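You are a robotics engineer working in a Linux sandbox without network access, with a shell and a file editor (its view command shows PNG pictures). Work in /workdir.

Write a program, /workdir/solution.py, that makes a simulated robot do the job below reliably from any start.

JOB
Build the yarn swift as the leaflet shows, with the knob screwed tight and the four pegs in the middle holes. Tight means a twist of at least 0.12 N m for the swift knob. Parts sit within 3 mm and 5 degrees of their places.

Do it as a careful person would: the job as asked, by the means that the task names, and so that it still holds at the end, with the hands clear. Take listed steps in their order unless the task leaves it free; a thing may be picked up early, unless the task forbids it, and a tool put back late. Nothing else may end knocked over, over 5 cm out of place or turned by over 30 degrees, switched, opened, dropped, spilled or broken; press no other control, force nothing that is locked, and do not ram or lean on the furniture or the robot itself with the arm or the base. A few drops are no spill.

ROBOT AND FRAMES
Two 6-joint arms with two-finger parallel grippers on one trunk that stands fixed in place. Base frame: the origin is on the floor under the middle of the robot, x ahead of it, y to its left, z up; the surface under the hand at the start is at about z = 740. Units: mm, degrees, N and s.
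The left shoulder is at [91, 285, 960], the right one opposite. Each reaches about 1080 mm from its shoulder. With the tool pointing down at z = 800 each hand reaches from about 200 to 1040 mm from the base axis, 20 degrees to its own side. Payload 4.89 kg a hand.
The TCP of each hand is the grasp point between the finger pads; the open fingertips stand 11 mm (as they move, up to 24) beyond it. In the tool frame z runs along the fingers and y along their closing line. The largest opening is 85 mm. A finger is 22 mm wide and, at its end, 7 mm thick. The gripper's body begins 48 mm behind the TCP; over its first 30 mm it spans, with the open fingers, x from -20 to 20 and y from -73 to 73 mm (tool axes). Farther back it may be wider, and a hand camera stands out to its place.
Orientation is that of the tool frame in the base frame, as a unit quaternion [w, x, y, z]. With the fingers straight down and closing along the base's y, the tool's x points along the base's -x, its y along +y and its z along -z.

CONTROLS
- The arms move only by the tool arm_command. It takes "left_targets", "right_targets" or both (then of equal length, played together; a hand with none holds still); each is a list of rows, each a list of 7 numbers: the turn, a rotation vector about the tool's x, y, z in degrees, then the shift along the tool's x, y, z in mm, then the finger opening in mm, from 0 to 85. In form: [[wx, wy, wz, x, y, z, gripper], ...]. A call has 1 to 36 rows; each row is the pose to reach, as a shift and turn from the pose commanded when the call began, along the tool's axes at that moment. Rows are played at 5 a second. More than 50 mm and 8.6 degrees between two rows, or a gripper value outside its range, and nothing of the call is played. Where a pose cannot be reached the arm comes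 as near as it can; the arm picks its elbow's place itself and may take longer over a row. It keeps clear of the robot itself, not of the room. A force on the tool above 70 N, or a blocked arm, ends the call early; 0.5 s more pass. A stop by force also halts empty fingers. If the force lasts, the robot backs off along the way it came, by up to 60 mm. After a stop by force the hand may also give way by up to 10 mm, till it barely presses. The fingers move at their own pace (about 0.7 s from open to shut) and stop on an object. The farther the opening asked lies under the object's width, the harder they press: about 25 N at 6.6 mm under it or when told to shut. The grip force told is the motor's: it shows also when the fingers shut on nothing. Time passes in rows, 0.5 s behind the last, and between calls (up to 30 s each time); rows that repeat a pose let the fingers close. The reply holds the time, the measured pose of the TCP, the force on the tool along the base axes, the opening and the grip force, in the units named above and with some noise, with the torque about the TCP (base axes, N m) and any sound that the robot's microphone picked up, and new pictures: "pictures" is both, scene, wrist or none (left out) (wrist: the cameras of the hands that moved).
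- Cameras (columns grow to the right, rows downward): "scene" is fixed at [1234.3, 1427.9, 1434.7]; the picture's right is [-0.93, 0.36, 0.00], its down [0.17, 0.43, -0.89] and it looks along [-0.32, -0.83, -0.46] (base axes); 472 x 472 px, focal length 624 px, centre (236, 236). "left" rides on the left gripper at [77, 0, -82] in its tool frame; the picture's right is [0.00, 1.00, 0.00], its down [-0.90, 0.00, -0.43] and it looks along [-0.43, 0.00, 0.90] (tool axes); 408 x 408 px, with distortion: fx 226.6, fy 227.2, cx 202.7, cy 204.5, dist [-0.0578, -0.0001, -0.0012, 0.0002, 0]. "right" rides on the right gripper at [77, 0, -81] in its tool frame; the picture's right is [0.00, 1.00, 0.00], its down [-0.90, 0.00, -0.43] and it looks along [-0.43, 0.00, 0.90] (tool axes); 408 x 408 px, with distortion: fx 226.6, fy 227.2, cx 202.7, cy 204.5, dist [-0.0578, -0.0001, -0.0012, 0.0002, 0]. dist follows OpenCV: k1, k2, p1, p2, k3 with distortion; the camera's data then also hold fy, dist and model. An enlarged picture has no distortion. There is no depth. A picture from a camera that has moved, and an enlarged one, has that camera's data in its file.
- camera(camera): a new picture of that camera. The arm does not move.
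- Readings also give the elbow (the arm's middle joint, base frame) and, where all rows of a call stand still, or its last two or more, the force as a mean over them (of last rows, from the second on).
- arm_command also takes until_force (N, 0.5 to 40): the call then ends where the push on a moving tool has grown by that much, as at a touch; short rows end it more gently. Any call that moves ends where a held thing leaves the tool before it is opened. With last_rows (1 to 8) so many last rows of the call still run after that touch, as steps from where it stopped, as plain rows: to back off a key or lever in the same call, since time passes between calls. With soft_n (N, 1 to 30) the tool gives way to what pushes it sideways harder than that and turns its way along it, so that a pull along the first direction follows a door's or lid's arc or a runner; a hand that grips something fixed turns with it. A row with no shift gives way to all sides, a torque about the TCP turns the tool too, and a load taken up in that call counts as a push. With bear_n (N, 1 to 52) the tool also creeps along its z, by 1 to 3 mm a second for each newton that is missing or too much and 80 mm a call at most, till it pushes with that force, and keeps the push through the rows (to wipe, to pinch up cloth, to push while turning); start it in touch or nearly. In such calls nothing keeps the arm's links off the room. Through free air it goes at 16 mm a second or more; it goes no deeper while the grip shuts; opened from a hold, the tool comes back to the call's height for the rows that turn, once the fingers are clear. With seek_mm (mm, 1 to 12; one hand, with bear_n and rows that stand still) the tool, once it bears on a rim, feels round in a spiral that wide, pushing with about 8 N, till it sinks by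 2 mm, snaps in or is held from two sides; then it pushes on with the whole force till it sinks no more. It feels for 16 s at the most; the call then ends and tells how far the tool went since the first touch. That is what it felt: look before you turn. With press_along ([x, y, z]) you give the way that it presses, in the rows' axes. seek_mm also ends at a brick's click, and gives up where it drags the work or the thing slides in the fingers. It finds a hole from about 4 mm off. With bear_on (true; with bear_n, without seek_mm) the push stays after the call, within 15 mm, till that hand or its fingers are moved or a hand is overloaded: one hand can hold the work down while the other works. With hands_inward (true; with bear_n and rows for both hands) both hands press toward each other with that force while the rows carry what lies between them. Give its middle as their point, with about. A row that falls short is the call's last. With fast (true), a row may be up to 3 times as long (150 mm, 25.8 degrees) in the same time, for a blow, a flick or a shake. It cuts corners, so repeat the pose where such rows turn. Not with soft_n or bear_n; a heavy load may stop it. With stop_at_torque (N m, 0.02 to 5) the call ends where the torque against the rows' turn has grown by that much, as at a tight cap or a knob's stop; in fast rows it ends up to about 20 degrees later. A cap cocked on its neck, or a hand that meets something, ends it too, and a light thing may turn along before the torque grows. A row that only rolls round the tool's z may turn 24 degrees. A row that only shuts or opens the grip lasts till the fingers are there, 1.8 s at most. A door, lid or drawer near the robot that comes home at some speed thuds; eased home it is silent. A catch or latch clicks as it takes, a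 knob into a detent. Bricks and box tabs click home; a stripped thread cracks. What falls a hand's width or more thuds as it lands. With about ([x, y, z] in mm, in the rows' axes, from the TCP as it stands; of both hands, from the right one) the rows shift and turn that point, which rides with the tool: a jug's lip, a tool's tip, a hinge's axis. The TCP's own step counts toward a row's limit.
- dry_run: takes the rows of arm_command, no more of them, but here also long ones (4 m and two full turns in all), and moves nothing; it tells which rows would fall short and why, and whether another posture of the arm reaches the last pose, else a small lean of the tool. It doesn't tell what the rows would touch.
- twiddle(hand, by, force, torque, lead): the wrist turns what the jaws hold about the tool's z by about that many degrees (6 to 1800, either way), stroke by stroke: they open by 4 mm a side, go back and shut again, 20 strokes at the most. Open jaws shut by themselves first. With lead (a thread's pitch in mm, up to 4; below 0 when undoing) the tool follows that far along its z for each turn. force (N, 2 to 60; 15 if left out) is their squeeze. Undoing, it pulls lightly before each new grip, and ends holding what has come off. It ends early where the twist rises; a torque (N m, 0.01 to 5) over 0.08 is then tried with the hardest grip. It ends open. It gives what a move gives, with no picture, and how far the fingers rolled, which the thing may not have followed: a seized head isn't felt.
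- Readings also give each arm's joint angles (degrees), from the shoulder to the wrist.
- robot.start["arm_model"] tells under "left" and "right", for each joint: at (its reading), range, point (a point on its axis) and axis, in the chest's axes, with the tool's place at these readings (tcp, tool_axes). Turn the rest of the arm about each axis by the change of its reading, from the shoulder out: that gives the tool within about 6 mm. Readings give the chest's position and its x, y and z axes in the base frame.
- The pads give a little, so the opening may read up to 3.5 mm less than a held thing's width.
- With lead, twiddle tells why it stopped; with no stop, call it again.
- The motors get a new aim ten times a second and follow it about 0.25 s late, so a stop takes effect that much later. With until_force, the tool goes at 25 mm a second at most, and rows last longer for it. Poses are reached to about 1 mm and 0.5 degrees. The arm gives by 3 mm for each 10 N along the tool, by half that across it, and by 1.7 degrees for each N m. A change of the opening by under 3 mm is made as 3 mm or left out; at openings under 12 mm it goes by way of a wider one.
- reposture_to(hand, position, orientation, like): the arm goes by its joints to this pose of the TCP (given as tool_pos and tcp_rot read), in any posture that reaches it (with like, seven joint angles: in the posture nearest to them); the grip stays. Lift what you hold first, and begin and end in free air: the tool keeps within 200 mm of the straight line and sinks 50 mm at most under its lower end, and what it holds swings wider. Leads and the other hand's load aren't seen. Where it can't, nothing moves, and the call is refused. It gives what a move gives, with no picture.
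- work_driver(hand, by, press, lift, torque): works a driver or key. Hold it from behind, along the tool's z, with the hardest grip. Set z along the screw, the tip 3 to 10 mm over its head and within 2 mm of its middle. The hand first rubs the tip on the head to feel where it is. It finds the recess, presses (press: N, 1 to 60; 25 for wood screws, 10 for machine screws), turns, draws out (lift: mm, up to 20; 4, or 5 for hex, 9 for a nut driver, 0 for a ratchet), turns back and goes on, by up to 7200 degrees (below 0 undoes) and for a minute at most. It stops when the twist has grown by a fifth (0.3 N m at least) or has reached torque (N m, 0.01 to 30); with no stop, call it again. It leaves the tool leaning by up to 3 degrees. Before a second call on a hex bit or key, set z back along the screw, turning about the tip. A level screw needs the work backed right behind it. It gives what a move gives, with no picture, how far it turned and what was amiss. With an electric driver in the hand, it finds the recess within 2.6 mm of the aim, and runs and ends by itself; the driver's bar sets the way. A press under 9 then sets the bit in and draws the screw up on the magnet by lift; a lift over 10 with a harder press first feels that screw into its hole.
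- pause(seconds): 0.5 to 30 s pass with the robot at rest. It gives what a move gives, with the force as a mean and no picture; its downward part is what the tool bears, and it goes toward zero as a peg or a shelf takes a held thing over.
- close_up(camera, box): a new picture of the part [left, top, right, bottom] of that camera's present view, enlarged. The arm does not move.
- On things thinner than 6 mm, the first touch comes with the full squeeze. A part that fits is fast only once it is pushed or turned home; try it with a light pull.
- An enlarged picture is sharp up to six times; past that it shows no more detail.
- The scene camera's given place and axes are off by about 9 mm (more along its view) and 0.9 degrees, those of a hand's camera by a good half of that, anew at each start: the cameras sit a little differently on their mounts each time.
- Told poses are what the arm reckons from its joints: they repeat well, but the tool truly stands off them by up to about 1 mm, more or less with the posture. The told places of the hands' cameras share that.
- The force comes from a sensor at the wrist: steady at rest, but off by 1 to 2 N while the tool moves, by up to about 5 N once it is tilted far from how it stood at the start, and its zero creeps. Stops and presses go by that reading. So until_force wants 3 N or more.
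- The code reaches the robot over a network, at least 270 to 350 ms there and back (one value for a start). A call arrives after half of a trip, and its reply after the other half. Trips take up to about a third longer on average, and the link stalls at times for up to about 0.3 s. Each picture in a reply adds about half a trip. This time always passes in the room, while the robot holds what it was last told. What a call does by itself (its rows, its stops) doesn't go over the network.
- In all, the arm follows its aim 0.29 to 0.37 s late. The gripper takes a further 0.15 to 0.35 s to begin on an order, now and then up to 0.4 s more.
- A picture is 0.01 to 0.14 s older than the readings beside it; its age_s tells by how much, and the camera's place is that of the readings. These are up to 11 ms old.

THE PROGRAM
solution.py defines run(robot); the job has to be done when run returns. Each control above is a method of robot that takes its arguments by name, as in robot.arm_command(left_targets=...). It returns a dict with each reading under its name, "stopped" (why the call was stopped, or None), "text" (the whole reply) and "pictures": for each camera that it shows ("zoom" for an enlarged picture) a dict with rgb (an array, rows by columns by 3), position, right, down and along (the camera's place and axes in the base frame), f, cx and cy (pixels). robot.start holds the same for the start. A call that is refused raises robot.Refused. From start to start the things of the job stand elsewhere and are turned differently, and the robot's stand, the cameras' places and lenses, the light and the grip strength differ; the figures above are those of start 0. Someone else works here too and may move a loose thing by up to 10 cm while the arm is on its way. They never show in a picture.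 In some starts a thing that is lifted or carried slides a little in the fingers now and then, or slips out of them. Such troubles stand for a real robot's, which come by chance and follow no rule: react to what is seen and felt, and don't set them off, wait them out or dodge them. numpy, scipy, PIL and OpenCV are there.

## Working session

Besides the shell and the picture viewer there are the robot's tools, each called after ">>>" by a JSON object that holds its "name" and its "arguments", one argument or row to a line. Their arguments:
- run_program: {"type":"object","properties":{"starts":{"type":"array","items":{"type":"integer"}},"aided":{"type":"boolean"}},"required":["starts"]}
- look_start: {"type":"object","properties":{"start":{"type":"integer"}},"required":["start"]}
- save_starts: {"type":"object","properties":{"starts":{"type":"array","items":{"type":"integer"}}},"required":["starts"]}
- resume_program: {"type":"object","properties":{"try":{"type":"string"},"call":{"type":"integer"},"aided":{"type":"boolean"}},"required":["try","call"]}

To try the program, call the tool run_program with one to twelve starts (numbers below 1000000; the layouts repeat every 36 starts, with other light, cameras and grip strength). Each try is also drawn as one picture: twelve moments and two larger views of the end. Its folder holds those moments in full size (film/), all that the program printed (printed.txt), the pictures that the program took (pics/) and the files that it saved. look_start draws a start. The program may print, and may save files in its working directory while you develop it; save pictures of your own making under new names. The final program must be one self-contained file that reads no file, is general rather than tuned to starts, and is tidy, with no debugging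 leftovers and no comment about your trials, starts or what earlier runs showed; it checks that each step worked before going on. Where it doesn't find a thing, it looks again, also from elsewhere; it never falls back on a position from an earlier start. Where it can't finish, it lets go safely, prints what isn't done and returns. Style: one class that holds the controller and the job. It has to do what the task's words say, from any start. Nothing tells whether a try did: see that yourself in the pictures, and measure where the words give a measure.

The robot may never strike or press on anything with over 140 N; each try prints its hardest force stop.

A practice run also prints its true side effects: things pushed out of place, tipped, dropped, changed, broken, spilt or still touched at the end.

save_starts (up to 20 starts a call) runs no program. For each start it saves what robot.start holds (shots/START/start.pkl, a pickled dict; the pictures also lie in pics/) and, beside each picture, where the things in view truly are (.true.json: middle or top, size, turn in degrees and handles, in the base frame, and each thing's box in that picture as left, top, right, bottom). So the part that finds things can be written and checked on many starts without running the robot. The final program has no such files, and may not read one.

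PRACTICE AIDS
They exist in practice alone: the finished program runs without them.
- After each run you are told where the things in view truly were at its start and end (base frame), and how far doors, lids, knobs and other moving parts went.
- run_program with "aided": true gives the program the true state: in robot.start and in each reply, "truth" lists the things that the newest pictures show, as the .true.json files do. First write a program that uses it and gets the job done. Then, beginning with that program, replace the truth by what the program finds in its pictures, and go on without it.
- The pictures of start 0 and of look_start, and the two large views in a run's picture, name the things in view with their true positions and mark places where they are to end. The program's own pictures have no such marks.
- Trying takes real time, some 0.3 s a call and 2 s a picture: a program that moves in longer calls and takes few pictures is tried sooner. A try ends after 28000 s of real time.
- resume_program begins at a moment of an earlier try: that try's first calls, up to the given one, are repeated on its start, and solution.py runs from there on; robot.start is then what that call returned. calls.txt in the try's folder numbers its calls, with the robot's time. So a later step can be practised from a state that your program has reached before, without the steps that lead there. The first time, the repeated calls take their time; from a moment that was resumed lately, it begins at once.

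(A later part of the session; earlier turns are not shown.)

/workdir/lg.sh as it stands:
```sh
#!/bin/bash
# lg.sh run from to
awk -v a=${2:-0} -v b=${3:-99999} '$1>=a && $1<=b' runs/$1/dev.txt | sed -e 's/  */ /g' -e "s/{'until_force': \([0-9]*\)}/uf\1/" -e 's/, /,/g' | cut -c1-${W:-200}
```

```bash
cd /workdir && cat src/a_head.py && sed -n 1,330p src/d_job.py
```

```text
"""Builds the yarn swift, working with the left hand and its camera. Units: mm, degrees, N."""
import itertools
from functools import partial
from types import SimpleNamespace as Record

import cv2
import numpy as np
from scipy import ndimage
from scipy.optimize import least_squares
from scipy.spatial.transform import Rotation

UP = np.array([0.0, 0.0, 1.0])


class SwiftBuilder:
    """Sight, motion and the steps of the leaflet.

    A thing is a record of its kind, place p and axes R. Its origin is the middle of its
    underside (of a peg: the middle of the ball). An attitude of the hand is (yaw, roll, lean);
    with a positive lean the fingers point toward the camera's side.
    """

    ARMS = ('lower arm', 'upper arm')
    DISCS = ('bush', 'collar', 'knob')
    HOLES = (-170, -135, -100, 100, 135, 170)
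    BALL = [(9.5 * np.cos(a), 9.5 * np.sin(a)) for a in np.linspace(-1.5, 1.5, 17)]
    # Outlines: convex solids as lists of (radius, height), rims as (x, radius, height).
    SOLIDS = {
        'base': [[(74.6, 1.8), (76.15, 20.4), (74.6, 24.7)]],
        'spindle': [[(4, 71.6), (4, 77.4), (2.95, 80)]],
        'peg': [BALL, [(6.5, -7), (7.9, -105.5)], [(4.5, -105.5), (4.5, -119), (3, -121.5)]],
        'fallen bush': [[(19.9, 0.2), (19.9, 13.8)]],
        'fallen collar': [[(12.85, 0.3), (12.85, 8.7)]],
        'seated peg': [BALL, [(6.5, -7), (7.9, -105.5)]],
        'fallen knob': [[(15.6, 9.5), (15.6, 21.5)], [(9.9, 0), (9.9, 9.5)]],
    }
    RIMS = {
        'bush': [(0, 19.9, 13.8), (0, 4.25, 13.2)],
        'collar': [(0, 12.85, 8.6), (0, 4.25, 8)],
        'knob': [(0, 15, 20.5)],
        'fallen bush': [(0, 19.9, 13.8), (0, 4.25, 13.2)],
        'fallen collar': [(0, 12.85, 8.6), (0, 4.25, 8)],
        'fallen knob': [(0, 15, 21.5), (0, 9.85, 0), (0, 4.2, 0)],
        'arm': [(x, 5.2, 18) for x in HOLES],
        'lower arm': [(x, 5.2, 18) for x in HOLES] + [(0, 4.3, 9)],
        'upper arm': [(x, 5.2, 18) for x in HOLES] + [(0, 4.3, 18)],
    }
    # Length, width and height of each part, and where its underside belongs over the table.
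    SIZE = {'base': (152, 152, 32), 'bush': (40, 40, 14), 'collar': (26, 26, 9),
            'knob': (32, 32, 22), 'lower arm': (380, 32, 18), 'upper arm': (380, 32, 18),
            'arm': (380, 32, 18), 'arm on edge': (380, 18, 32), 'peg': (19, 19, 0), 'spindle': (8, 8, 80)}
    SEAT = {'bush': 32, 'lower arm': 46, 'upper arm': 46, 'collar': 64, 'knob': 73}
    SPINDLE = 80
    SHOULDER, TIP = 105.5, 121.5    # of a peg, under the middle of its ball
    YIELD = 5                       # how far the hand runs on, and the swift gives, till a peg's touch is felt
    EYE = (77, 0, -82)              # the camera's place in the tool frame
    SUPPORTS = (20, 0, 9, 32)       # peg board, table, arm board, base
    PITCH, TIGHT = 1.25, 0.2        # the knob's thread, and the twist to give it
    AWKWARD = 25                    # the cost from which on the base had better stand elsewhere
    TRIES = 8

    def __init__(self, robot):
        self.robot = robot
        self.reading = robot.start
        self.shoulder = np.array(robot.start['chest position']) + robot.start['arm_model']['left']['point'][0]
        self.opening = 85.0
        self.mount = np.zeros(6)    # shift and turn of the camera against its told place
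        self.table = 740.0
        self.base = None
        self.held = None            # the load, in the tool frame
        self.taken_at = None        # the pose of the hand where it took the load
        self.loose = {}             # parts that wait, where they were last seen
        self.pegs = []              # pegs that stand in their board
        self.built = {}             # parts on the spindle
        self.seated = {}            # pegs in the arms, by (arm, side)
        self.leaflet = np.zeros((0, 3))
        self.bumps = []             # where the fingertips met something unforeseen
        self.setbacks = []          # poses of the hand in which the present step has failed

    # ------------------------------------------------------------------ looking about

    def look_down(self, point, height=400, side=1):
        """A picture from straight over a point, or from as near to that as the arm gets."""
        point = np.array([max(point[0], self.shoulder[0] + 300), point[1], self.table + height])
        inward = self.heading(self.bearing(self.shoulder - point))
        for pull in sorted(range(-150, 900, 15), key=abs):
            for twist in (135, 150):
                attitude = np.array([self.pan(point) + side * twist, 0, 25])
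                eye = point + pull * inward + 0.2 * height * self.heading(attitude[0])
                p = eye - self.axes(attitude) @ self.EYE
                attitude = self.posture(p, attitude, 5)
                if attitude is not None:
                    self.travel(p, attitude)
                    if not self.held:
                        self.set_fingers(85)
                    return self.look()
        raise RuntimeError('the arm cannot get over the table')

    def sweep(self):
        """Places from which the camera covers the table in front of the left arm."""
        rows = ((470, -25), (690, -8), (900, 8), (830, -28), (620, -48), (600, 22), (900, 28))
        return [self.shoulder + far * self.heading(way) for far, way in rows]

    def overviews(self, last=None, height=380):
        """Pictures over the place where a thing was last seen, then round it, then of the whole table."""
        if last is not None:
            yield self.look_down(last.p, height)
            yield self.look_down(last.p, 410, -1)
            for way in (0, 120, 240):
                yield self.look_down(last.p + 140 * self.heading(self.pan(last.p) + way + 60))
        for point in self.sweep():
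            yield self.look_down(point)

    def take_stock(self, pic):
        """Notes the small parts that a picture shows. Returns the pegs in their board among them."""
        for kind in self.DISCS:
            if kind not in self.built:
                for disc in self.spot_discs(pic, kind)[:1]:
                    if disc.match > 0.75:
                        self.loose[kind] = self.on_support(pic, disc, 15)
        others = [(self.base, 90)] * bool(self.base) + [(peg, 45) for peg in self.seated.values()]
        found = [peg for peg in self.spot_pegs(pic) if all(self.apart(peg, other) > far for other, far in others)]
        missed = [peg for peg in self.pegs if all(self.apart(peg, other) > 25 for other in found)]
        left = 4 - len(self.seated)
        self.pegs = found[:left] + (missed if len(found) < left else [])
        return found[:left]

    def on_support(self, pic, thing, within):
        """The thing moved along its line of sight onto the nearest thing that it can lie on."""
        height = self.SIZE[thing.kind][2] * UP
        z = min((self.table + s for s in self.SUPPORTS), key=lambda z: abs(z - thing.p[2]))
        if abs(z - thing.p[2]) > within or self.tilt(thing) > 1:
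            return thing
        return self.thing(thing.kind, self.at_height(pic, thing.p + height, z + height[2]) - height, thing.R)

    def base_on_table(self, pic):
        base = self.spot_base(pic)
        return base and self.thing('base', self.at_height(pic, base.p + 25 * UP, self.table + 25) - 25 * UP)

    def find_base(self):
        for pic in self.overviews(self.base):
            base = self.base_on_table(pic)
            if base:
                self.note_swift(base.p)
                return pic
        raise RuntimeError('the base is nowhere to be seen')

    def find_swift(self):
        """Finds the base again, with the arms that are on it."""
        if 'lower arm' in self.built:
            for pic in self.overviews(self.base):
                arms = self.arms_on_seat(pic)
                if arms:
                    self.note_arm(min(arms, key=lambda arm: self.apart(arm, self.base)))
                    return
        self.find_base()

    def arms_on_seat(self, pic):
        seat = self.table + self.SEAT['lower arm']
        arms = self.spot_arms(self.past(pic, self.seated.values()), seat)
        return [arm for arm in arms if abs(arm.p[2] - seat) < 4.5 and self.tilt(arm) < 3]

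    def note_swift(self, p, turn=0):
        """Notes that the spindle stands at p, and that all on it has turned."""
        for thing in (self.base, *self.built.values()):
            thing.p, thing.R = np.r_[p[:2], thing.p[2]], self.turned(turn) @ thing.R
        for hole, peg in self.seated.items():
            peg.p = self.hole(*hole) + self.SHOULDER * UP

    def note_arm(self, arm):
        """Takes a new sighting of one of the arms on the spindle."""
        period = 90 if 'upper arm' in self.built else 180
        turn = self.bearing(self.built['lower arm'].R.T @ arm.R[:, 0])
        self.note_swift(arm.p, (turn + period / 2) % period - period / 2)

    def hole(self, kind, side):
        """The mouth of an arm's middle hole."""
        arm = self.built[kind]
        return arm.p + arm.R @ [135 * side, 0, 18]

    def note_leaflet(self, pic):
        """Marks the leaflet, which leans back from its foot, as something to keep clear of."""
        ground = self.ground(pic)
        paper = ground.pale & (np.linalg.norm(ground.grid - self.base.p, axis=2) > 100)
        paper = ndimage.binary_fill_holes(ndimage.binary_closing(paper, iterations=3))
        paper = ndimage.binary_opening(paper, iterations=5)
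        for thing in self.pegs + list(self.loose.values()):
            labels = ndimage.label(paper)[0]
            near = np.linalg.norm((ground.grid - thing.p)[..., :2], axis=2) < 30
            paper &= ~np.isin(labels, labels[near])
        rise = np.minimum(1.5 * 3 * ndimage.distance_transform_edt(~ground.bare), 260)
        self.leaflet = (ground.grid + rise[..., None] * UP)[::4, ::4][paper[::4, ::4]]

    # ------------------------------------------------------------------ step 1: bearings

    def get_bearings(self):
        """Clears the right hand away, finds the parts, and sights the camera in on the base."""
        self.park_right_hand()
        self.mount = np.zeros(6)
        survey = []
        for point in self.sweep():
            survey.append(self.look_down(point))
            self.base = self.base_on_table(survey[-1]) or self.base
            self.take_stock(survey[-1])
            if self.base and len(survey) >= 3:
                break
        if not self.base:
            raise RuntimeError('the base is nowhere to be seen')
        self.sight_in()
        for pic in survey:
            self.take_stock(pic)
            for arm in self.spot_arms(pic, self.table + 9):
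                self.loose.setdefault('lower arm', self.thing('lower arm', arm.p, arm.R))
        self.note_leaflet(self.look_down(self.base.p))
        for pic in itertools.islice(self.over_pegs(), 4):
            if len(self.take_stock(pic)) == 4:
                break

    def over_pegs(self):
        """Pictures over the pegs in their board, then round them, then of the whole table."""
        return self.overviews(self.thing('peg', np.mean([peg.p for peg in self.pegs], 0)) if self.pegs else None, 360)

    def sight_in(self):
        """Works out how the camera sits on its mount from five views of base and spindle."""
        sightings, points = [], self.obstacles()
        pan = self.pan(self.base.p)
        for back, height, yaw, lean in ((0, 130, 150, 30), (25, 200, 80, 0), (0, 120, 0, 0),
                                        (45, 160, -70, 0), (60, 190, 20, -20)):
            offers = [(more + abs(turn), self.base.p + (height + more) * UP - (back + more) * self.heading(pan),
                       (pan + yaw + turn, 0, lean)) for more in (0, 20, 40, 60) for turn in (0, -20, 20)]
            choice = self.best_pose(offers, 85, points, 0)
            if choice:
                self.travel(*choice)
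                pic = self.look()
                base = self.spot_base(pic)
                if base:
                    sightings.append((pic, self.enlarge(pic, base.p + 76 * UP, 24), base.p))
        if len(sightings) < 4:
            raise RuntimeError('the base cannot be made out')
        base = self.reconcile(sightings)
        if base.pieces < 8 or abs(base.p[2] - self.table) > 12:
            raise RuntimeError('the views of the base do not agree')
        self.mount, self.table, self.base = base.mount, base.p[2], self.thing('base', base.p)

    def reconcile(self, sightings):
        """The one base, and the camera's mount, that explain sightings (picture, close-up, apparent place)."""
        def misfit(x):
            gaps = [x[2:] / [4, 6, 6, 12, 1, 1, 1] - [self.table / 4, 0, 0, 0, 0, 0, 0]]
            for pic, _, place in sightings:
                (eye, axes), (told, told_axes) = self.camera(pic, x[3:]), self.camera(pic)
                gaps.append((axes @ (x[:3] - eye) - told_axes @ (place - told)) / [0.5, 0.5, 1.5])
            return np.concatenate(gaps)

        x = least_squares(misfit, np.r_[self.base.p, self.mount], loss='soft_l1').x
        views = [view for pic, close, _ in sightings for view in ((pic, 'base'), (close, 'spindle'))]
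        self.mount = x[3:]
        base = self.fit(views[::2], self.thing('base', x[:3]), (5, 5, 3, 0, 0, 0), 4, calibrate=True)
        self.mount = base.mount
        return self.fit(views, base, (5, 5, 3, 0, 0, 0), 2.5, calibrate=True) if base.match > 0.6 else base

    def beside_the_cross(self):
        """Points on the things that will still stand about once the arms are on the spindle."""
        return self.obstacles(self.base, *self.built.values(), *map(self.loose.get, ('bush', *self.ARMS)))

    def site_cost(self, centre):
        """How awkward it would be to build the swift with its spindle here."""
        points = self.beside_the_cross()
        turning = max(self.awkwardness(centre + 110 * UP, (self.pan(centre) + twist, 0, 0), 60, points, 90)
                      for twist in range(-150, 151, 50))
        return turning if np.isinf(turning) else turning + min(self.cross_costs(centre, range(0, 360, 10)))

    def make_room(self):
        """Slides the base by its spindle to a better place nearby, if it stands in an awkward one."""
        here = self.site_cost(self.base.p)
        if here < self.AWKWARD:
            return
        ground = self.ground(self.look_down(self.base.p))
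        own = np.linalg.norm(ground.grid - self.base.p, axis=2) < 100
        room = self.depth_in(ground, ~ground.covered | own)
        shifts = [far * self.heading(way) for far in (20, 40, 65, 90, 120) for way in range(0, 360, 30)]
        sites = [(self.site_cost(self.base.p + shift) + np.linalg.norm(shift) / 6, shift)
                 for shift in shifts if min(room(self.base.p + np.outer([0.5, 1], shift))) > 84]
        cost, shift = min(sites, key=lambda site: site[0], default=(np.inf, None))
        if cost >= here:
            return
        self.put_back()
        self.find_base()
        top, offers = self.base.p + 70 * UP, []
        for yaw, lean in itertools.product(range(0, 360, 15), (0, 20, 40)):
            offers.append((lean / 5, top - 12 * self.axes((yaw, 0, lean))[:, 2], (yaw, 0, lean)))
        choice = self.best_pose(offers, 34, self.obstacles(self.base, *self.built.values()), 45)
        if not choice:
            raise RuntimeError('the base is out of reach')
        p, attitude = choice
        self.set_fingers(34)
        self.travel(p + 45 * UP, attitude)
        if not self.check_spindle(self.look()):
            raise RuntimeError('the spindle cannot be made out')
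        self.take(self.thing('spindle', self.base.p), p + self.base.p + 70 * UP - top, attitude)
        try:
            self.move(self.pose()[0] + shift + 1.5 * UP, pace=4, until_force=15)
        finally:
            self.held = None
            self.set_fingers(34)
            self.lift(45, pace=20)
            self.loose.pop('spindle', None)
        self.base.p = self.base.p + shift
        self.note_leaflet(self.find_base())

    # ------------------------------------------------------------------ fetching parts

    def fetch_disc(self, kind):
        """Finds the bush, collar or knob, stands it up if it has fallen over, and takes it from above."""
        for _ in range(5):
            disc, pic = self.find_disc(kind)
            if self.tilt(disc) > 1:
                self.right_disc(disc)
            else:
                self.take_disc(disc, pic)
            if self.held:
                return
        raise RuntimeError(f'the {kind} cannot be picked up')

    def take_disc(self, disc, first):
        kind, offers = disc.kind, []
        _, width, height = self.SIZE[kind]
        ahead = max(21 - height, 7)    # leaning pads hold a thin part only with their low corner
        for yaw, lean in itertools.product(range(0, 360, 10), (0, 15, 30)):
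            R = self.axes((yaw, 0, lean))
            sink = 1.5 + max(height - 16, 0) + 11 * np.sin(np.radians(lean))
            p = disc.p + sink * UP - self.fingertip(width) * R[:, 2] + ahead * R[:, 2] * [1, 1, 0]
            hidden = self.behind_pegs(p + 45 * UP + R @ self.EYE, disc.p + self.ring(width / 2, height)).mean()
            if hidden < 0.55:
                offers.append((2 * lean + 30 * hidden, p, (yaw, 0, lean)))
        choice = self.best_hold(offers, width, width + 16, self.obstacles(disc))
        if not choice:
            self.nudge(disc)
            return
        p, attitude = choice
        aslant = kind == 'knob' and attitude[2] > 0    # the knob can be turned only if it is held square
        spots = self.open_mat(disc) if aslant else None
        self.set_fingers(width + 16)
        self.travel(p + 45 * UP, attitude)
        close = self.enlarge(self.look(), disc.p + height * UP, width / 2 + 12)
        near = self.fit([(close, kind)], disc, (5, 5, 3, 0, 0, 0), 10)
        if near.match < 0.7:
            raise self.setback(f'the {kind} is no longer where it was')
        both = self.fit([(first, kind), (close, kind)], near, (5, 5, 5, 0, 0, 0), 2)
        near = self.on_support(close, both if both.match > 0.6 else near, 3)
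        near = self.fit([(close, kind)], near, (2, 2, 0, 0, 0, 0), 2)
        self.take(near, p + near.p - disc.p, attitude)
        self.lift(35, pace=15, rest=0)
        if aslant:
            self.set_aside(spots)

    def find_disc(self, kind):
        """The bush, collar or knob, and the close-up that showed it."""
        _, width, height = self.SIZE[kind]
        for pic in self.overviews(self.loose.get(kind), 330):
            self.take_stock(pic)
            for disc in self.disc_guesses(pic, kind):
                close = self.enlarge(pic, disc.p + height * UP, width)
                flat = self.fit([(close, kind)], disc, (5, 5, 10, 0, 0, 0), 4)
                if kind == 'knob' or flat.match < 0.78:
                    fallen = self.fit_fallen_disc(close, disc)
                    if self.tilt(fallen) > 8 and fallen.match > max(0.65, flat.match * (self.tilt(fallen) < 135)):
                        fallen = self.measure_fallen(fallen, close)
                        if fallen:
                            return fallen, close
                        break
                if flat.match >= 0.78 and -12 < flat.p[2] - self.table < 85:
                    self.loose[kind] = self.on_support(close, flat, 6)
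                    return self.loose[kind], close
        raise RuntimeError(f'the {kind} is nowhere to be seen')

    def loose_arms(self, pic):
        """The arms that lie about more or less flat, each named for the side that its notch is on."""
        seat, arms = self.thing('arm', self.base.p + self.SEAT['lower arm'] * UP), []
        for arm in self.spot_arms(pic, self.table + 9) + self.spot_arms(pic, seat.p[2]):
            if 'lower arm' not in self.built or self.apart(arm, seat) > 8 or arm.p[2] > seat.p[2] + 4.5:
                if all(self.apart(arm, other) > 15 for other in arms):
                    arm.kind = self.notch_side(pic, arm)
                    arms.append(self.on_support(pic, arm, 4.5))
        return arms

    def find_arm_on_edge(self, first, flat):
        """An arm that a picture shows on its edge, measured from another side too; or None."""
        flat = flat + [self.built[kind] for kind in self.ARMS if kind in self.built]
        for arm in self.spot_arms_on_edge(first):
            if all(self.apart(arm, other) > 25 for other in flat):
                away = np.copysign(60, (arm.p - first['position']) @ arm.R[:, 1])
                pic = self.look_down(arm.p + away * arm.R[:, 1], 330)
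                arm = self.fit([(first, arm.kind), (pic, arm.kind)], arm, (8, 8, 8, 0, 3, 3), 8)
                if arm.match > 0.6 and arm.p[2] > self.table - 12:
                    if all(self.apart(arm, other) > 25 for other in self.loose_arms(pic)):
                        return self.notch_to_the_left(pic, arm)
        return None

    def find_arm(self, kind):
        """Notes the loose arms. Returns the one to deal with, what it is meant to be, and the last picture.

        That is an 'arm on edge' if there is one, and a mere 'arm' if it lies the wrong way up.
        """
        mate = self.ARMS[kind == 'lower arm']
        count, arms = 2 - (mate in self.built), []
        for odd in {'arm', 'arm on edge'} & set(self.loose):
            self.loose[mate if kind in self.loose and count == 2 else kind] = self.loose.pop(odd)
        last = self.loose.get(kind)
```

```bash
cd /workdir && W=190 ./lg.sh 062_start189 110 400
```

```text
 112.2 cmd release<slide_on<fit_disc [813.3,443.8,840.8] [-15. -0. 0.] g 54.1 F [-0.2,0.2,-0.5] 
 114.2 cmd set_fingers<height_on_spindle<fit_disc [813.4,443.8,840.7] [-15. -0. 0.] g 60.0 F [0.2,0.1,-0.6] 
 114.2 fit#145 check_spindle [(22,'base')] m1.00 n1 [813.1 443.9 739.4] d [0.3 0.1 0. ] [0. 0. 0.]
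 114.2 fit#146 check_spindle [(23,'spindle')] m0.85 n1 [813.2 444.3 739.4] d [0.1 0.4 0. ] [0. 0. 0.]
 114.2 fit#147 height_on_spindle [(24,'bush')] m0.74 n1 [813. 444.2 770.9] d [-0.2 -0.1 -0.5] [0. 0. 0.]
 114.2 ===== lower arm on the spindle
 114.2 site_cost 0.0 [813. 444. 739.]
 121.2 cmd travel<look_down<overviews [852.0,593.3,982.1] [123. -0. 20.] g 60.0 F [0.0,-1.1,0.0] 
 123.6 cmd travel<look_down<overviews [860.7,626.3,1012.9] [153. 0. 25.] g 60.0 F [-0.3,-1.1,-0.6] 
 125.6 cmd set_fingers<look_down<overviews [860.8,626.3,1013.0] [153. 0. 25.] g 85.1 F [-0.3,-0.9,-0.4] 
 130.4 cmd travel<look_down<free_place [782.9,568.6,1051.5] [150. -0. 25.] g 85.1 F [0.0,-0.2,-0.2] 
 133.7 cmd set_fingers<take_arm<shift_arm [782.9,568.6,1051.6] [150. -0. 25.] g 46.0 F [0.0,-0.2,0.0] 
 136.7 cmd travel<take_arm<shift_arm [936.5,613.4,820.9] [121. -0. 30.] g 46.0 F [-0.6,-0.6,0.5] 
 136.7 fit#152 take_arm [(29,'upper arm')] m1.00 n4 [960.2 575.2 747.2] d [ 0.9 -0. -1.2] [0. 0. 0.]
 139.0 cmd settle<take<take [937.5,613.3,820.7] [121. 0. 30.] g 46.0 F [-0.2,-0.1,0.6] 
 140.6 cmd settle<take<take [937.5,613.1,821.0] [121. -0. 30.] g 46.0 F [-0.4,-0.9,0.3] 
 144.2 cmd take<take<take_arm [937.0,612.0,775.3] [121. -0. 30.] g 46.0 F [0.1,-0.9,0.4] uf5 
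 146.4 cmd set_fingers<take<take [937.0,612.0,775.5] [122. -0. 30.] g 32.0 F [1.0,-0.9,1.9] 
 148.4 cmd shift_arm<fetch_arm<fit_arm [936.6,612.1,805.3] [122. -0. 30.] g 32.0 F [-0.2,-0.8,-1.4] load [959.5 575.1 778.1] 
 151.5 cmd travel<put_down<shift_arm [795.7,668.0,825.1] [127. -0. 30.] g 32.0 F [-0.2,-0.7,-0.6] load [822.3 633.3 798.3] 
 154.0 cmd travel<put_down<shift_arm [794.4,667.1,797.1] [127. 0. 30.] g 32.0 F [-0.2,-0.5,-1.1] load [820.7 632.5 769.9] 
 155.6 cmd settle<put_down<shift_arm [795.7,668.1,787.6] [127. -0. 30.] g 32.0 F [0.1,-0.3,-0.3] load [822.2 633.5 760.6] 
 157.2 cmd settle<put_down<shift_arm [794.6,667.3,788.2] [127. -0. 30.] g 32.0 F [-0.1,-1.0,-0.8] load [821. 632.6 761.3] 
 160.2 cmd put_down<shift_arm<fetch_arm [794.9,667.2,766.7] [127. -0. 30.] g 32.0 F [-0.1,-0.5,1.8] uf4 TOUCH load [821.5 632.7 739.7] 
 162.2 cmd set_fingers<release<put_down [794.8,667.2,766.7] [127. -0. 30.] g 46.0 F [-0.1,-0.2,0.8] 
 164.5 cmd release<put_down<shift_arm [795.1,667.1,811.4] [127. -0. 30.] g 46.5 F [0.4,-0.8,0.1] 
 167.3 cmd travel<look_down<overviews [918.0,660.9,1012.3] [154. 0. 25.] g 46.0 F [-0.1,-0.1,0.2] 
 169.5 cmd set_fingers<look_down<overviews [918.0,661.0,1012.2] [154. 0. 25.] g 85.1 F [0.0,-0.2,0.1] 
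 174.6 cmd set_fingers<take_arm<shift_arm [918.0,661.0,1012.3] [154. 0. 25.] g 46.0 F [0.0,-0.1,0.0] 
 177.5 cmd travel<take_arm<shift_arm [982.0,669.8,820.8] [121. -2. 35.] g 46.0 F [-0.5,-1.1,0.8] 
 177.5 fit#161 take_arm [(33,'lower arm')] m1.00 n5 [1018.6 610.4 746.9] d [ 1.3 -0. -1.5] [0. 0. 0.1]
 179.7 cmd settle<take<take [982.5,667.7,821.2] [122. -2. 35.] g 46.0 F [0.5,-0.8,0.5] 
 181.3 cmd settle<take<take [982.1,667.9,820.2] [122. -2. 35.] g 46.0 F [-0.5,-1.2,1.3] 
 184.7 cmd take<take<take_arm [983.5,667.9,776.1] [122. -2. 35.] g 46.0 F [-0.9,-0.3,0.2] uf5 
 186.9 cmd set_fingers<take<take [983.4,667.9,776.4] [122. -2. 35.] g 32.0 F [-0.3,0.0,1.3] 
 188.8 cmd shift_arm<fetch_arm<fit_arm [983.6,667.9,805.6] [122. -2. 35.] g 32.0 F [0.2,-0.4,-1.4] load [1019.6 611.1 777.4] 
 190.6 cmd travel<put_down<shift_arm [948.2,648.3,805.4] [122. -2. 35.] g 32.0 F [0.1,-1.2,-0.7] load [984.2 591.5 777.2] 
 192.2 cmd settle<put_down<shift_arm [947.5,648.2,798.3] [122. -2. 35.] g 32.0 F [-0.2,-0.6,-1.0] load [983.7 591.4 770.3] 
 193.8 cmd settle<put_down<shift_arm [947.9,648.0,797.5] [121. -2. 35.] g 32.0 F [-0.2,-1.0,-0.5] load [983.4 591. 769. ] 
 196.8 cmd put_down<shift_arm<fetch_arm [948.1,648.0,776.5] [121. -2. 35.] g 32.0 F [0.7,-1.9,1.5] uf4 TOUCH load [983.6 590.6 748.7] 
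 198.8 cmd set_fingers<release<put_down [948.1,647.9,776.6] [121. -2. 35.] g 46.5 F [0.1,-1.4,0.6] 
 201.0 cmd release<put_down<shift_arm [946.6,647.0,821.4] [121. -2. 35.] g 46.5 F [0.3,-0.6,0.4] 
 203.8 cmd travel<look_down<overviews [885.1,640.5,1012.8] [154. 0. 25.] g 46.5 F [0.6,-0.4,-0.5] 
 206.0 cmd set_fingers<look_down<overviews [885.2,640.5,1012.7] [154. 0. 25.] g 85.1 F [0.7,-0.6,-0.2] 
 211.8 cmd set_fingers<take_arm<fetch_arm [885.2,640.5,1012.7] [154. 0. 25.] g 46.5 F [0.6,-0.4,-0.3] 
 214.4 cmd travel<take_arm<fetch_arm [958.9,628.4,820.2] [121. 0. 30.] g 46.5 F [-0.1,-1.1,1.7] 
 214.4 fit#170 take_arm [(38,'lower arm')] m1.00 n4 [982.3 590.3 747.2] d [ 0.9 -0. -1.2] [0. 0. 0.]
 216.7 cmd settle<take<take [959.8,627.9,820.5] [121. -0. 30.] g 46.5 F [-0.2,-0.9,0.9] 
 218.3 cmd settle<take<take [959.9,628.9,819.3] [121. 0. 30.] g 46.5 F [-0.2,-0.7,1.0] 
 221.8 cmd take<take<take_arm [959.3,628.5,776.3] [121. 0. 30.] g 46.5 F [-0.1,-0.7,1.1] uf5 
 224.0 cmd set_fingers<take<take [959.3,628.5,776.4] [121. 0. 30.] g 32.0 F [0.2,-0.8,1.4] 
 225.9 cmd fetch_arm<fit_arm<build [959.1,628.3,815.9] [121. 0. 30.] g 32.0 F [-0.1,-0.6,-1.2] load [981.8 589.9 787.8] 
 229.2 cmd travel<line_up<fit_arm [765.1,466.9,891.8] [120. -0. 30.] g 32.0 F [0.3,0.0,-0.8] load [787.8 428.5 863.8] 
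 229.2 fit#171 check_load [(39,'lower arm')] m1.00 n2 [787.7 427.9 863.2] d [ 0.4 -0.4 -0.6] [0. 0.5 0.2]
 229.2 fit#172 check_spindle [(39,'base')] m1.00 n1 [812.8 443.6 739.4] d [-0.4 -0.7 0. ] [0. 0. 0.]
 229.2 fit#173 check_spindle [(40,'spindle')] m0.96 n1 [813.2 443.4 739.4] d [ 0.4 -0.2 0. ] [0. 0. 0.]
 232.3 cmd line_up<fit_arm<build [790.9,483.0,862.6] [120. -0. 31.] g 32.0 F [-0.9,-0.7,-0.9] load [813.1 443.6 834.3] 
 234.0 cmd settle<line_up<fit_arm [791.0,482.8,850.6] [120. -0. 30.] g 32.0 F [-0.4,-0.9,-0.4] load [813.2 443.4 822.2] 
 238.6 cmd slide_on<fit_arm<build [790.9,482.8,813.0] [120. -0. 31.] g 32.0 F [0.0,-1.0,1.5] uf4 TOUCH load [813.1 443.4 784.7] 
 240.7 cmd set_fingers<release<slide_on [790.9,482.8,813.0] [120. -0. 31.] g 46.0 F [0.3,-1.1,0.6] 
 242.9 cmd release<slide_on<fit_arm [790.7,482.7,858.0] [120. -0. 31.] g 46.5 F [-0.5,-1.2,-0.5] 
 245.5 cmd travel<look_down<overviews [720.1,504.0,1012.8] [147. -0. 25.] g 46.5 F [0.1,-0.1,-0.1] 
 247.7 cmd set_fingers<look_down<overviews [720.2,504.0,1012.7] [147. -0. 25.] g 85.1 F [-0.2,-0.2,-0.5] 
 247.7 ===== upper arm crosswise
 251.1 cmd travel<look_down<overviews [899.6,485.2,1012.1] [143. 0. 25.] g 85.1 F [-1.2,0.0,0.0] 
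 255.6 cmd set_fingers<take_arm<fetch_arm [899.5,485.3,1012.1] [143. 0. 25.] g 46.5 F [-1.0,0.0,0.0] 
 258.6 cmd travel<take_arm<fetch_arm [928.4,252.4,864.1] [121. 0. 30.] g 46.5 F [-0.5,-0.8,1.0] 
 258.6 fit#183 take_arm [(44,'upper arm')] m0.35 n1 [955.4 216.5 786.8] d [ 0.1 3.4 -5. ] [-0. -5.1 4.3]
 258.6 fit#184 take_arm [(44,'upper arm')] m0.35 n1 [953.6 215.3 786.8] d [ 0.2 1.2 -5. ] [-7.4 -5.3 4. ]
 258.6 !!!!! RuntimeError('the upper arm is no longer where it was')
 261.2 cmd draw_back<build<run [928.2,252.6,868.6] [121. 0. 30.] g 46.5 F [-0.4,-1.0,-0.2] uf10 
 264.4 cmd travel<look_down<overviews [718.4,503.2,1012.8] [147. -0. 25.] g 46.5 F [-0.3,-0.9,-0.2] 
 266.7 cmd set_fingers<look_down<overviews [718.4,503.1,1012.8] [147. -0. 25.] g 85.1 F [-0.3,-0.7,0.1] 
 269.1 cmd travel<look_down<overviews [720.2,504.6,1012.8] [147. -0. 25.] g 85.1 F [-0.3,-0.9,0.4] 
 275.0 cmd travel<look_down<overviews [737.5,408.9,1030.7] [-16. -0. 25.] g 85.1 F [0.1,-0.3,-0.2] 
 279.2 cmd travel<look_down<overviews [748.4,346.1,1043.1] [-123. 0. 25.] g 85.1 F [-0.1,0.9,-0.2] 
 281.9 cmd travel<look_down<overviews [699.3,351.4,1042.2] [-123. 0. 25.] g 85.1 F [0.0,0.3,0.0] 
 287.2 cmd travel<look_down<overviews [783.2,322.7,1023.7] [39. 0. 25.] g 85.1 F [-0.9,-0.1,1.0] 
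 290.6 cmd travel<look_down<overviews [830.6,307.1,1012.7] [131. 0. 25.] g 85.1 F [-0.4,0.3,0.1] 
 292.4 cmd travel<look_down<overviews [880.0,298.9,1012.2] [131. 0. 25.] g 85.1 F [-0.6,-0.1,0.5] 
 296.7 cmd travel<look_down<overviews [781.1,314.4,1012.4] [131. -0. 25.] g 85.1 F [0.5,-0.3,-0.1] 
 302.0 cmd travel<look_down<overviews [773.5,228.4,1030.7] [-32. -0. 25.] g 85.1 F [-0.4,-0.1,0.2] 
 305.8 cmd travel<look_down<overviews [768.5,171.3,1042.3] [-140. -0. 25.] g 85.1 F [0.2,0.4,-0.7] 
 307.9 cmd travel<look_down<overviews [863.1,139.4,1043.0] [-139. 0. 25.] g 85.1 F [-0.6,0.7,-0.5] 
 312.9 cmd travel<look_down<overviews [674.6,207.0,1042.6] [-139. 0. 25.] g 85.1 F [0.1,0.2,-0.3] 
 318.1 cmd travel<look_down<overviews [717.7,325.7,1036.9] [23. 0. 25.] g 85.1 F [-0.7,-1.2,1.0] 
 322.2 cmd travel<look_down<overviews [747.6,409.3,1032.0] [138. 0. 25.] g 85.1 F [0.1,-0.7,-0.3] 
 324.8 cmd travel<look_down<overviews [946.7,407.9,1033.1] [138. -0. 25.] g 85.1 F [0.0,-0.5,-0.2] 
 329.7 cmd travel<look_down<overviews [738.0,313.6,1032.5] [131. 0. 25.] g 85.1 F [0.6,0.0,0.8] 
 335.1 cmd travel<look_down<overviews [949.3,183.4,1033.1] [123. -0. 25.] g 85.1 F [-0.3,-0.4,0.0] 
 341.8 cmd travel<look_down<overviews [417.4,314.8,1032.9] [126. -0. 25.] g 85.1 F [0.0,-0.8,0.3] 
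 345.8 cmd travel<look_down<overviews [657.7,401.1,1031.5] [138. 0. 25.] g 85.1 F [-0.5,-0.6,-0.1] 
 350.2 cmd set_fingers<take_arm<fetch_arm [657.6,401.2,1031.6] [138. 0. 25.] g 46.5 F [-0.4,-0.6,0.2] 
 353.6 cmd travel<take_arm<fetch_arm [962.7,455.1,802.5] [127. -0. 30.] g 46.5 F [-0.1,-0.2,0.3] 
 353.6 fit#243 take_arm [(56,'upper arm')] m0.47 n1 [987.7 420. 738.4] d [ 0.3 -1.7 8.6] [0. 0. 2.6]
 353.6 fit#244 take_arm [(56,'upper arm')] m0.47 n1 [987.3 421.7 737.7] d [-1.3 -1.1 8. ] [ 1.3 -1.9 2.8]
 353.6 !!!!! RuntimeError('the upper arm is no longer where it was')
 359.4 cmd draw_back<build<run [963.4,455.3,869.3] [127. -0. 30.] g 46.5 F [-0.4,-0.4,0.4] uf10 
 362.4 cmd travel<look_down<overviews [719.8,505.3,1013.2] [147. 0. 25.] g 46.0 F [0.3,-0.1,-0.1] 
 364.4 cmd set_fingers<look_down<overviews [719.9,505.2,1013.3] [147. 0. 25.] g 85.1 F [0.1,-0.6,0.3] 
 366.8 cmd travel<look_down<overviews [719.7,504.3,1012.3] [147. 0. 25.] g 85.1 F [0.1,-0.6,-0.2] 
 372.8 cmd travel<look_down<overviews [736.9,409.1,1031.2] [-16. -0. 24.] g 85.1 F [0.2,-0.2,0.4] 
 376.9 cmd travel<look_down<overviews [748.2,345.6,1042.4] [-123. 0. 25.] g 85.1 F [0.2,0.5,-0.1] 
 379.7 cmd travel<look_down<overviews [698.8,351.2,1042.3] [-123. 0. 25.] g 85.1 F [0.7,-0.4,0.3] 
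 385.0 cmd travel<look_down<overviews [789.7,431.6,1024.6] [37. 0. 26.] g 85.1 F [0.2,-1.1,0.8] 
 388.8 cmd travel<look_down<overviews [849.6,484.1,1012.4] [143. 0. 25.] g 85.1 F [-0.2,-0.9,0.0] 
 390.8 cmd travel<look_down<overviews [899.6,487.2,1011.7] [143. 0. 25.] g 85.1 F [0.2,-0.8,0.1] 
 395.6 cmd set_fingers<take_arm<fetch_arm [899.6,487.3,1011.8] [143. 0. 25.] g 46.5 F [0.2,-1.1,0.2] 
 398.7 cmd travel<take_arm<fetch_arm [929.1,247.7,852.8] [122. -0. 33.] g 46.5 F [0.3,-0.9,1.2] 
 398.7 fit#261 take_arm [(62,'upper arm')] m0.43 n1 [949.6 212.2 784. ] d [-4.1 -0.6 0.2] [ 0. 0.6 -0.6]
 398.7 fit#262 take_arm [(62,'upper arm')] m0.44 n1 [950.4 212.8 784. ] d [-4.1 0.5 0.1] [ 3. 0.7 -0.6]
 398.7 !!!!! RuntimeError('the upper arm is no longer where it was')
```

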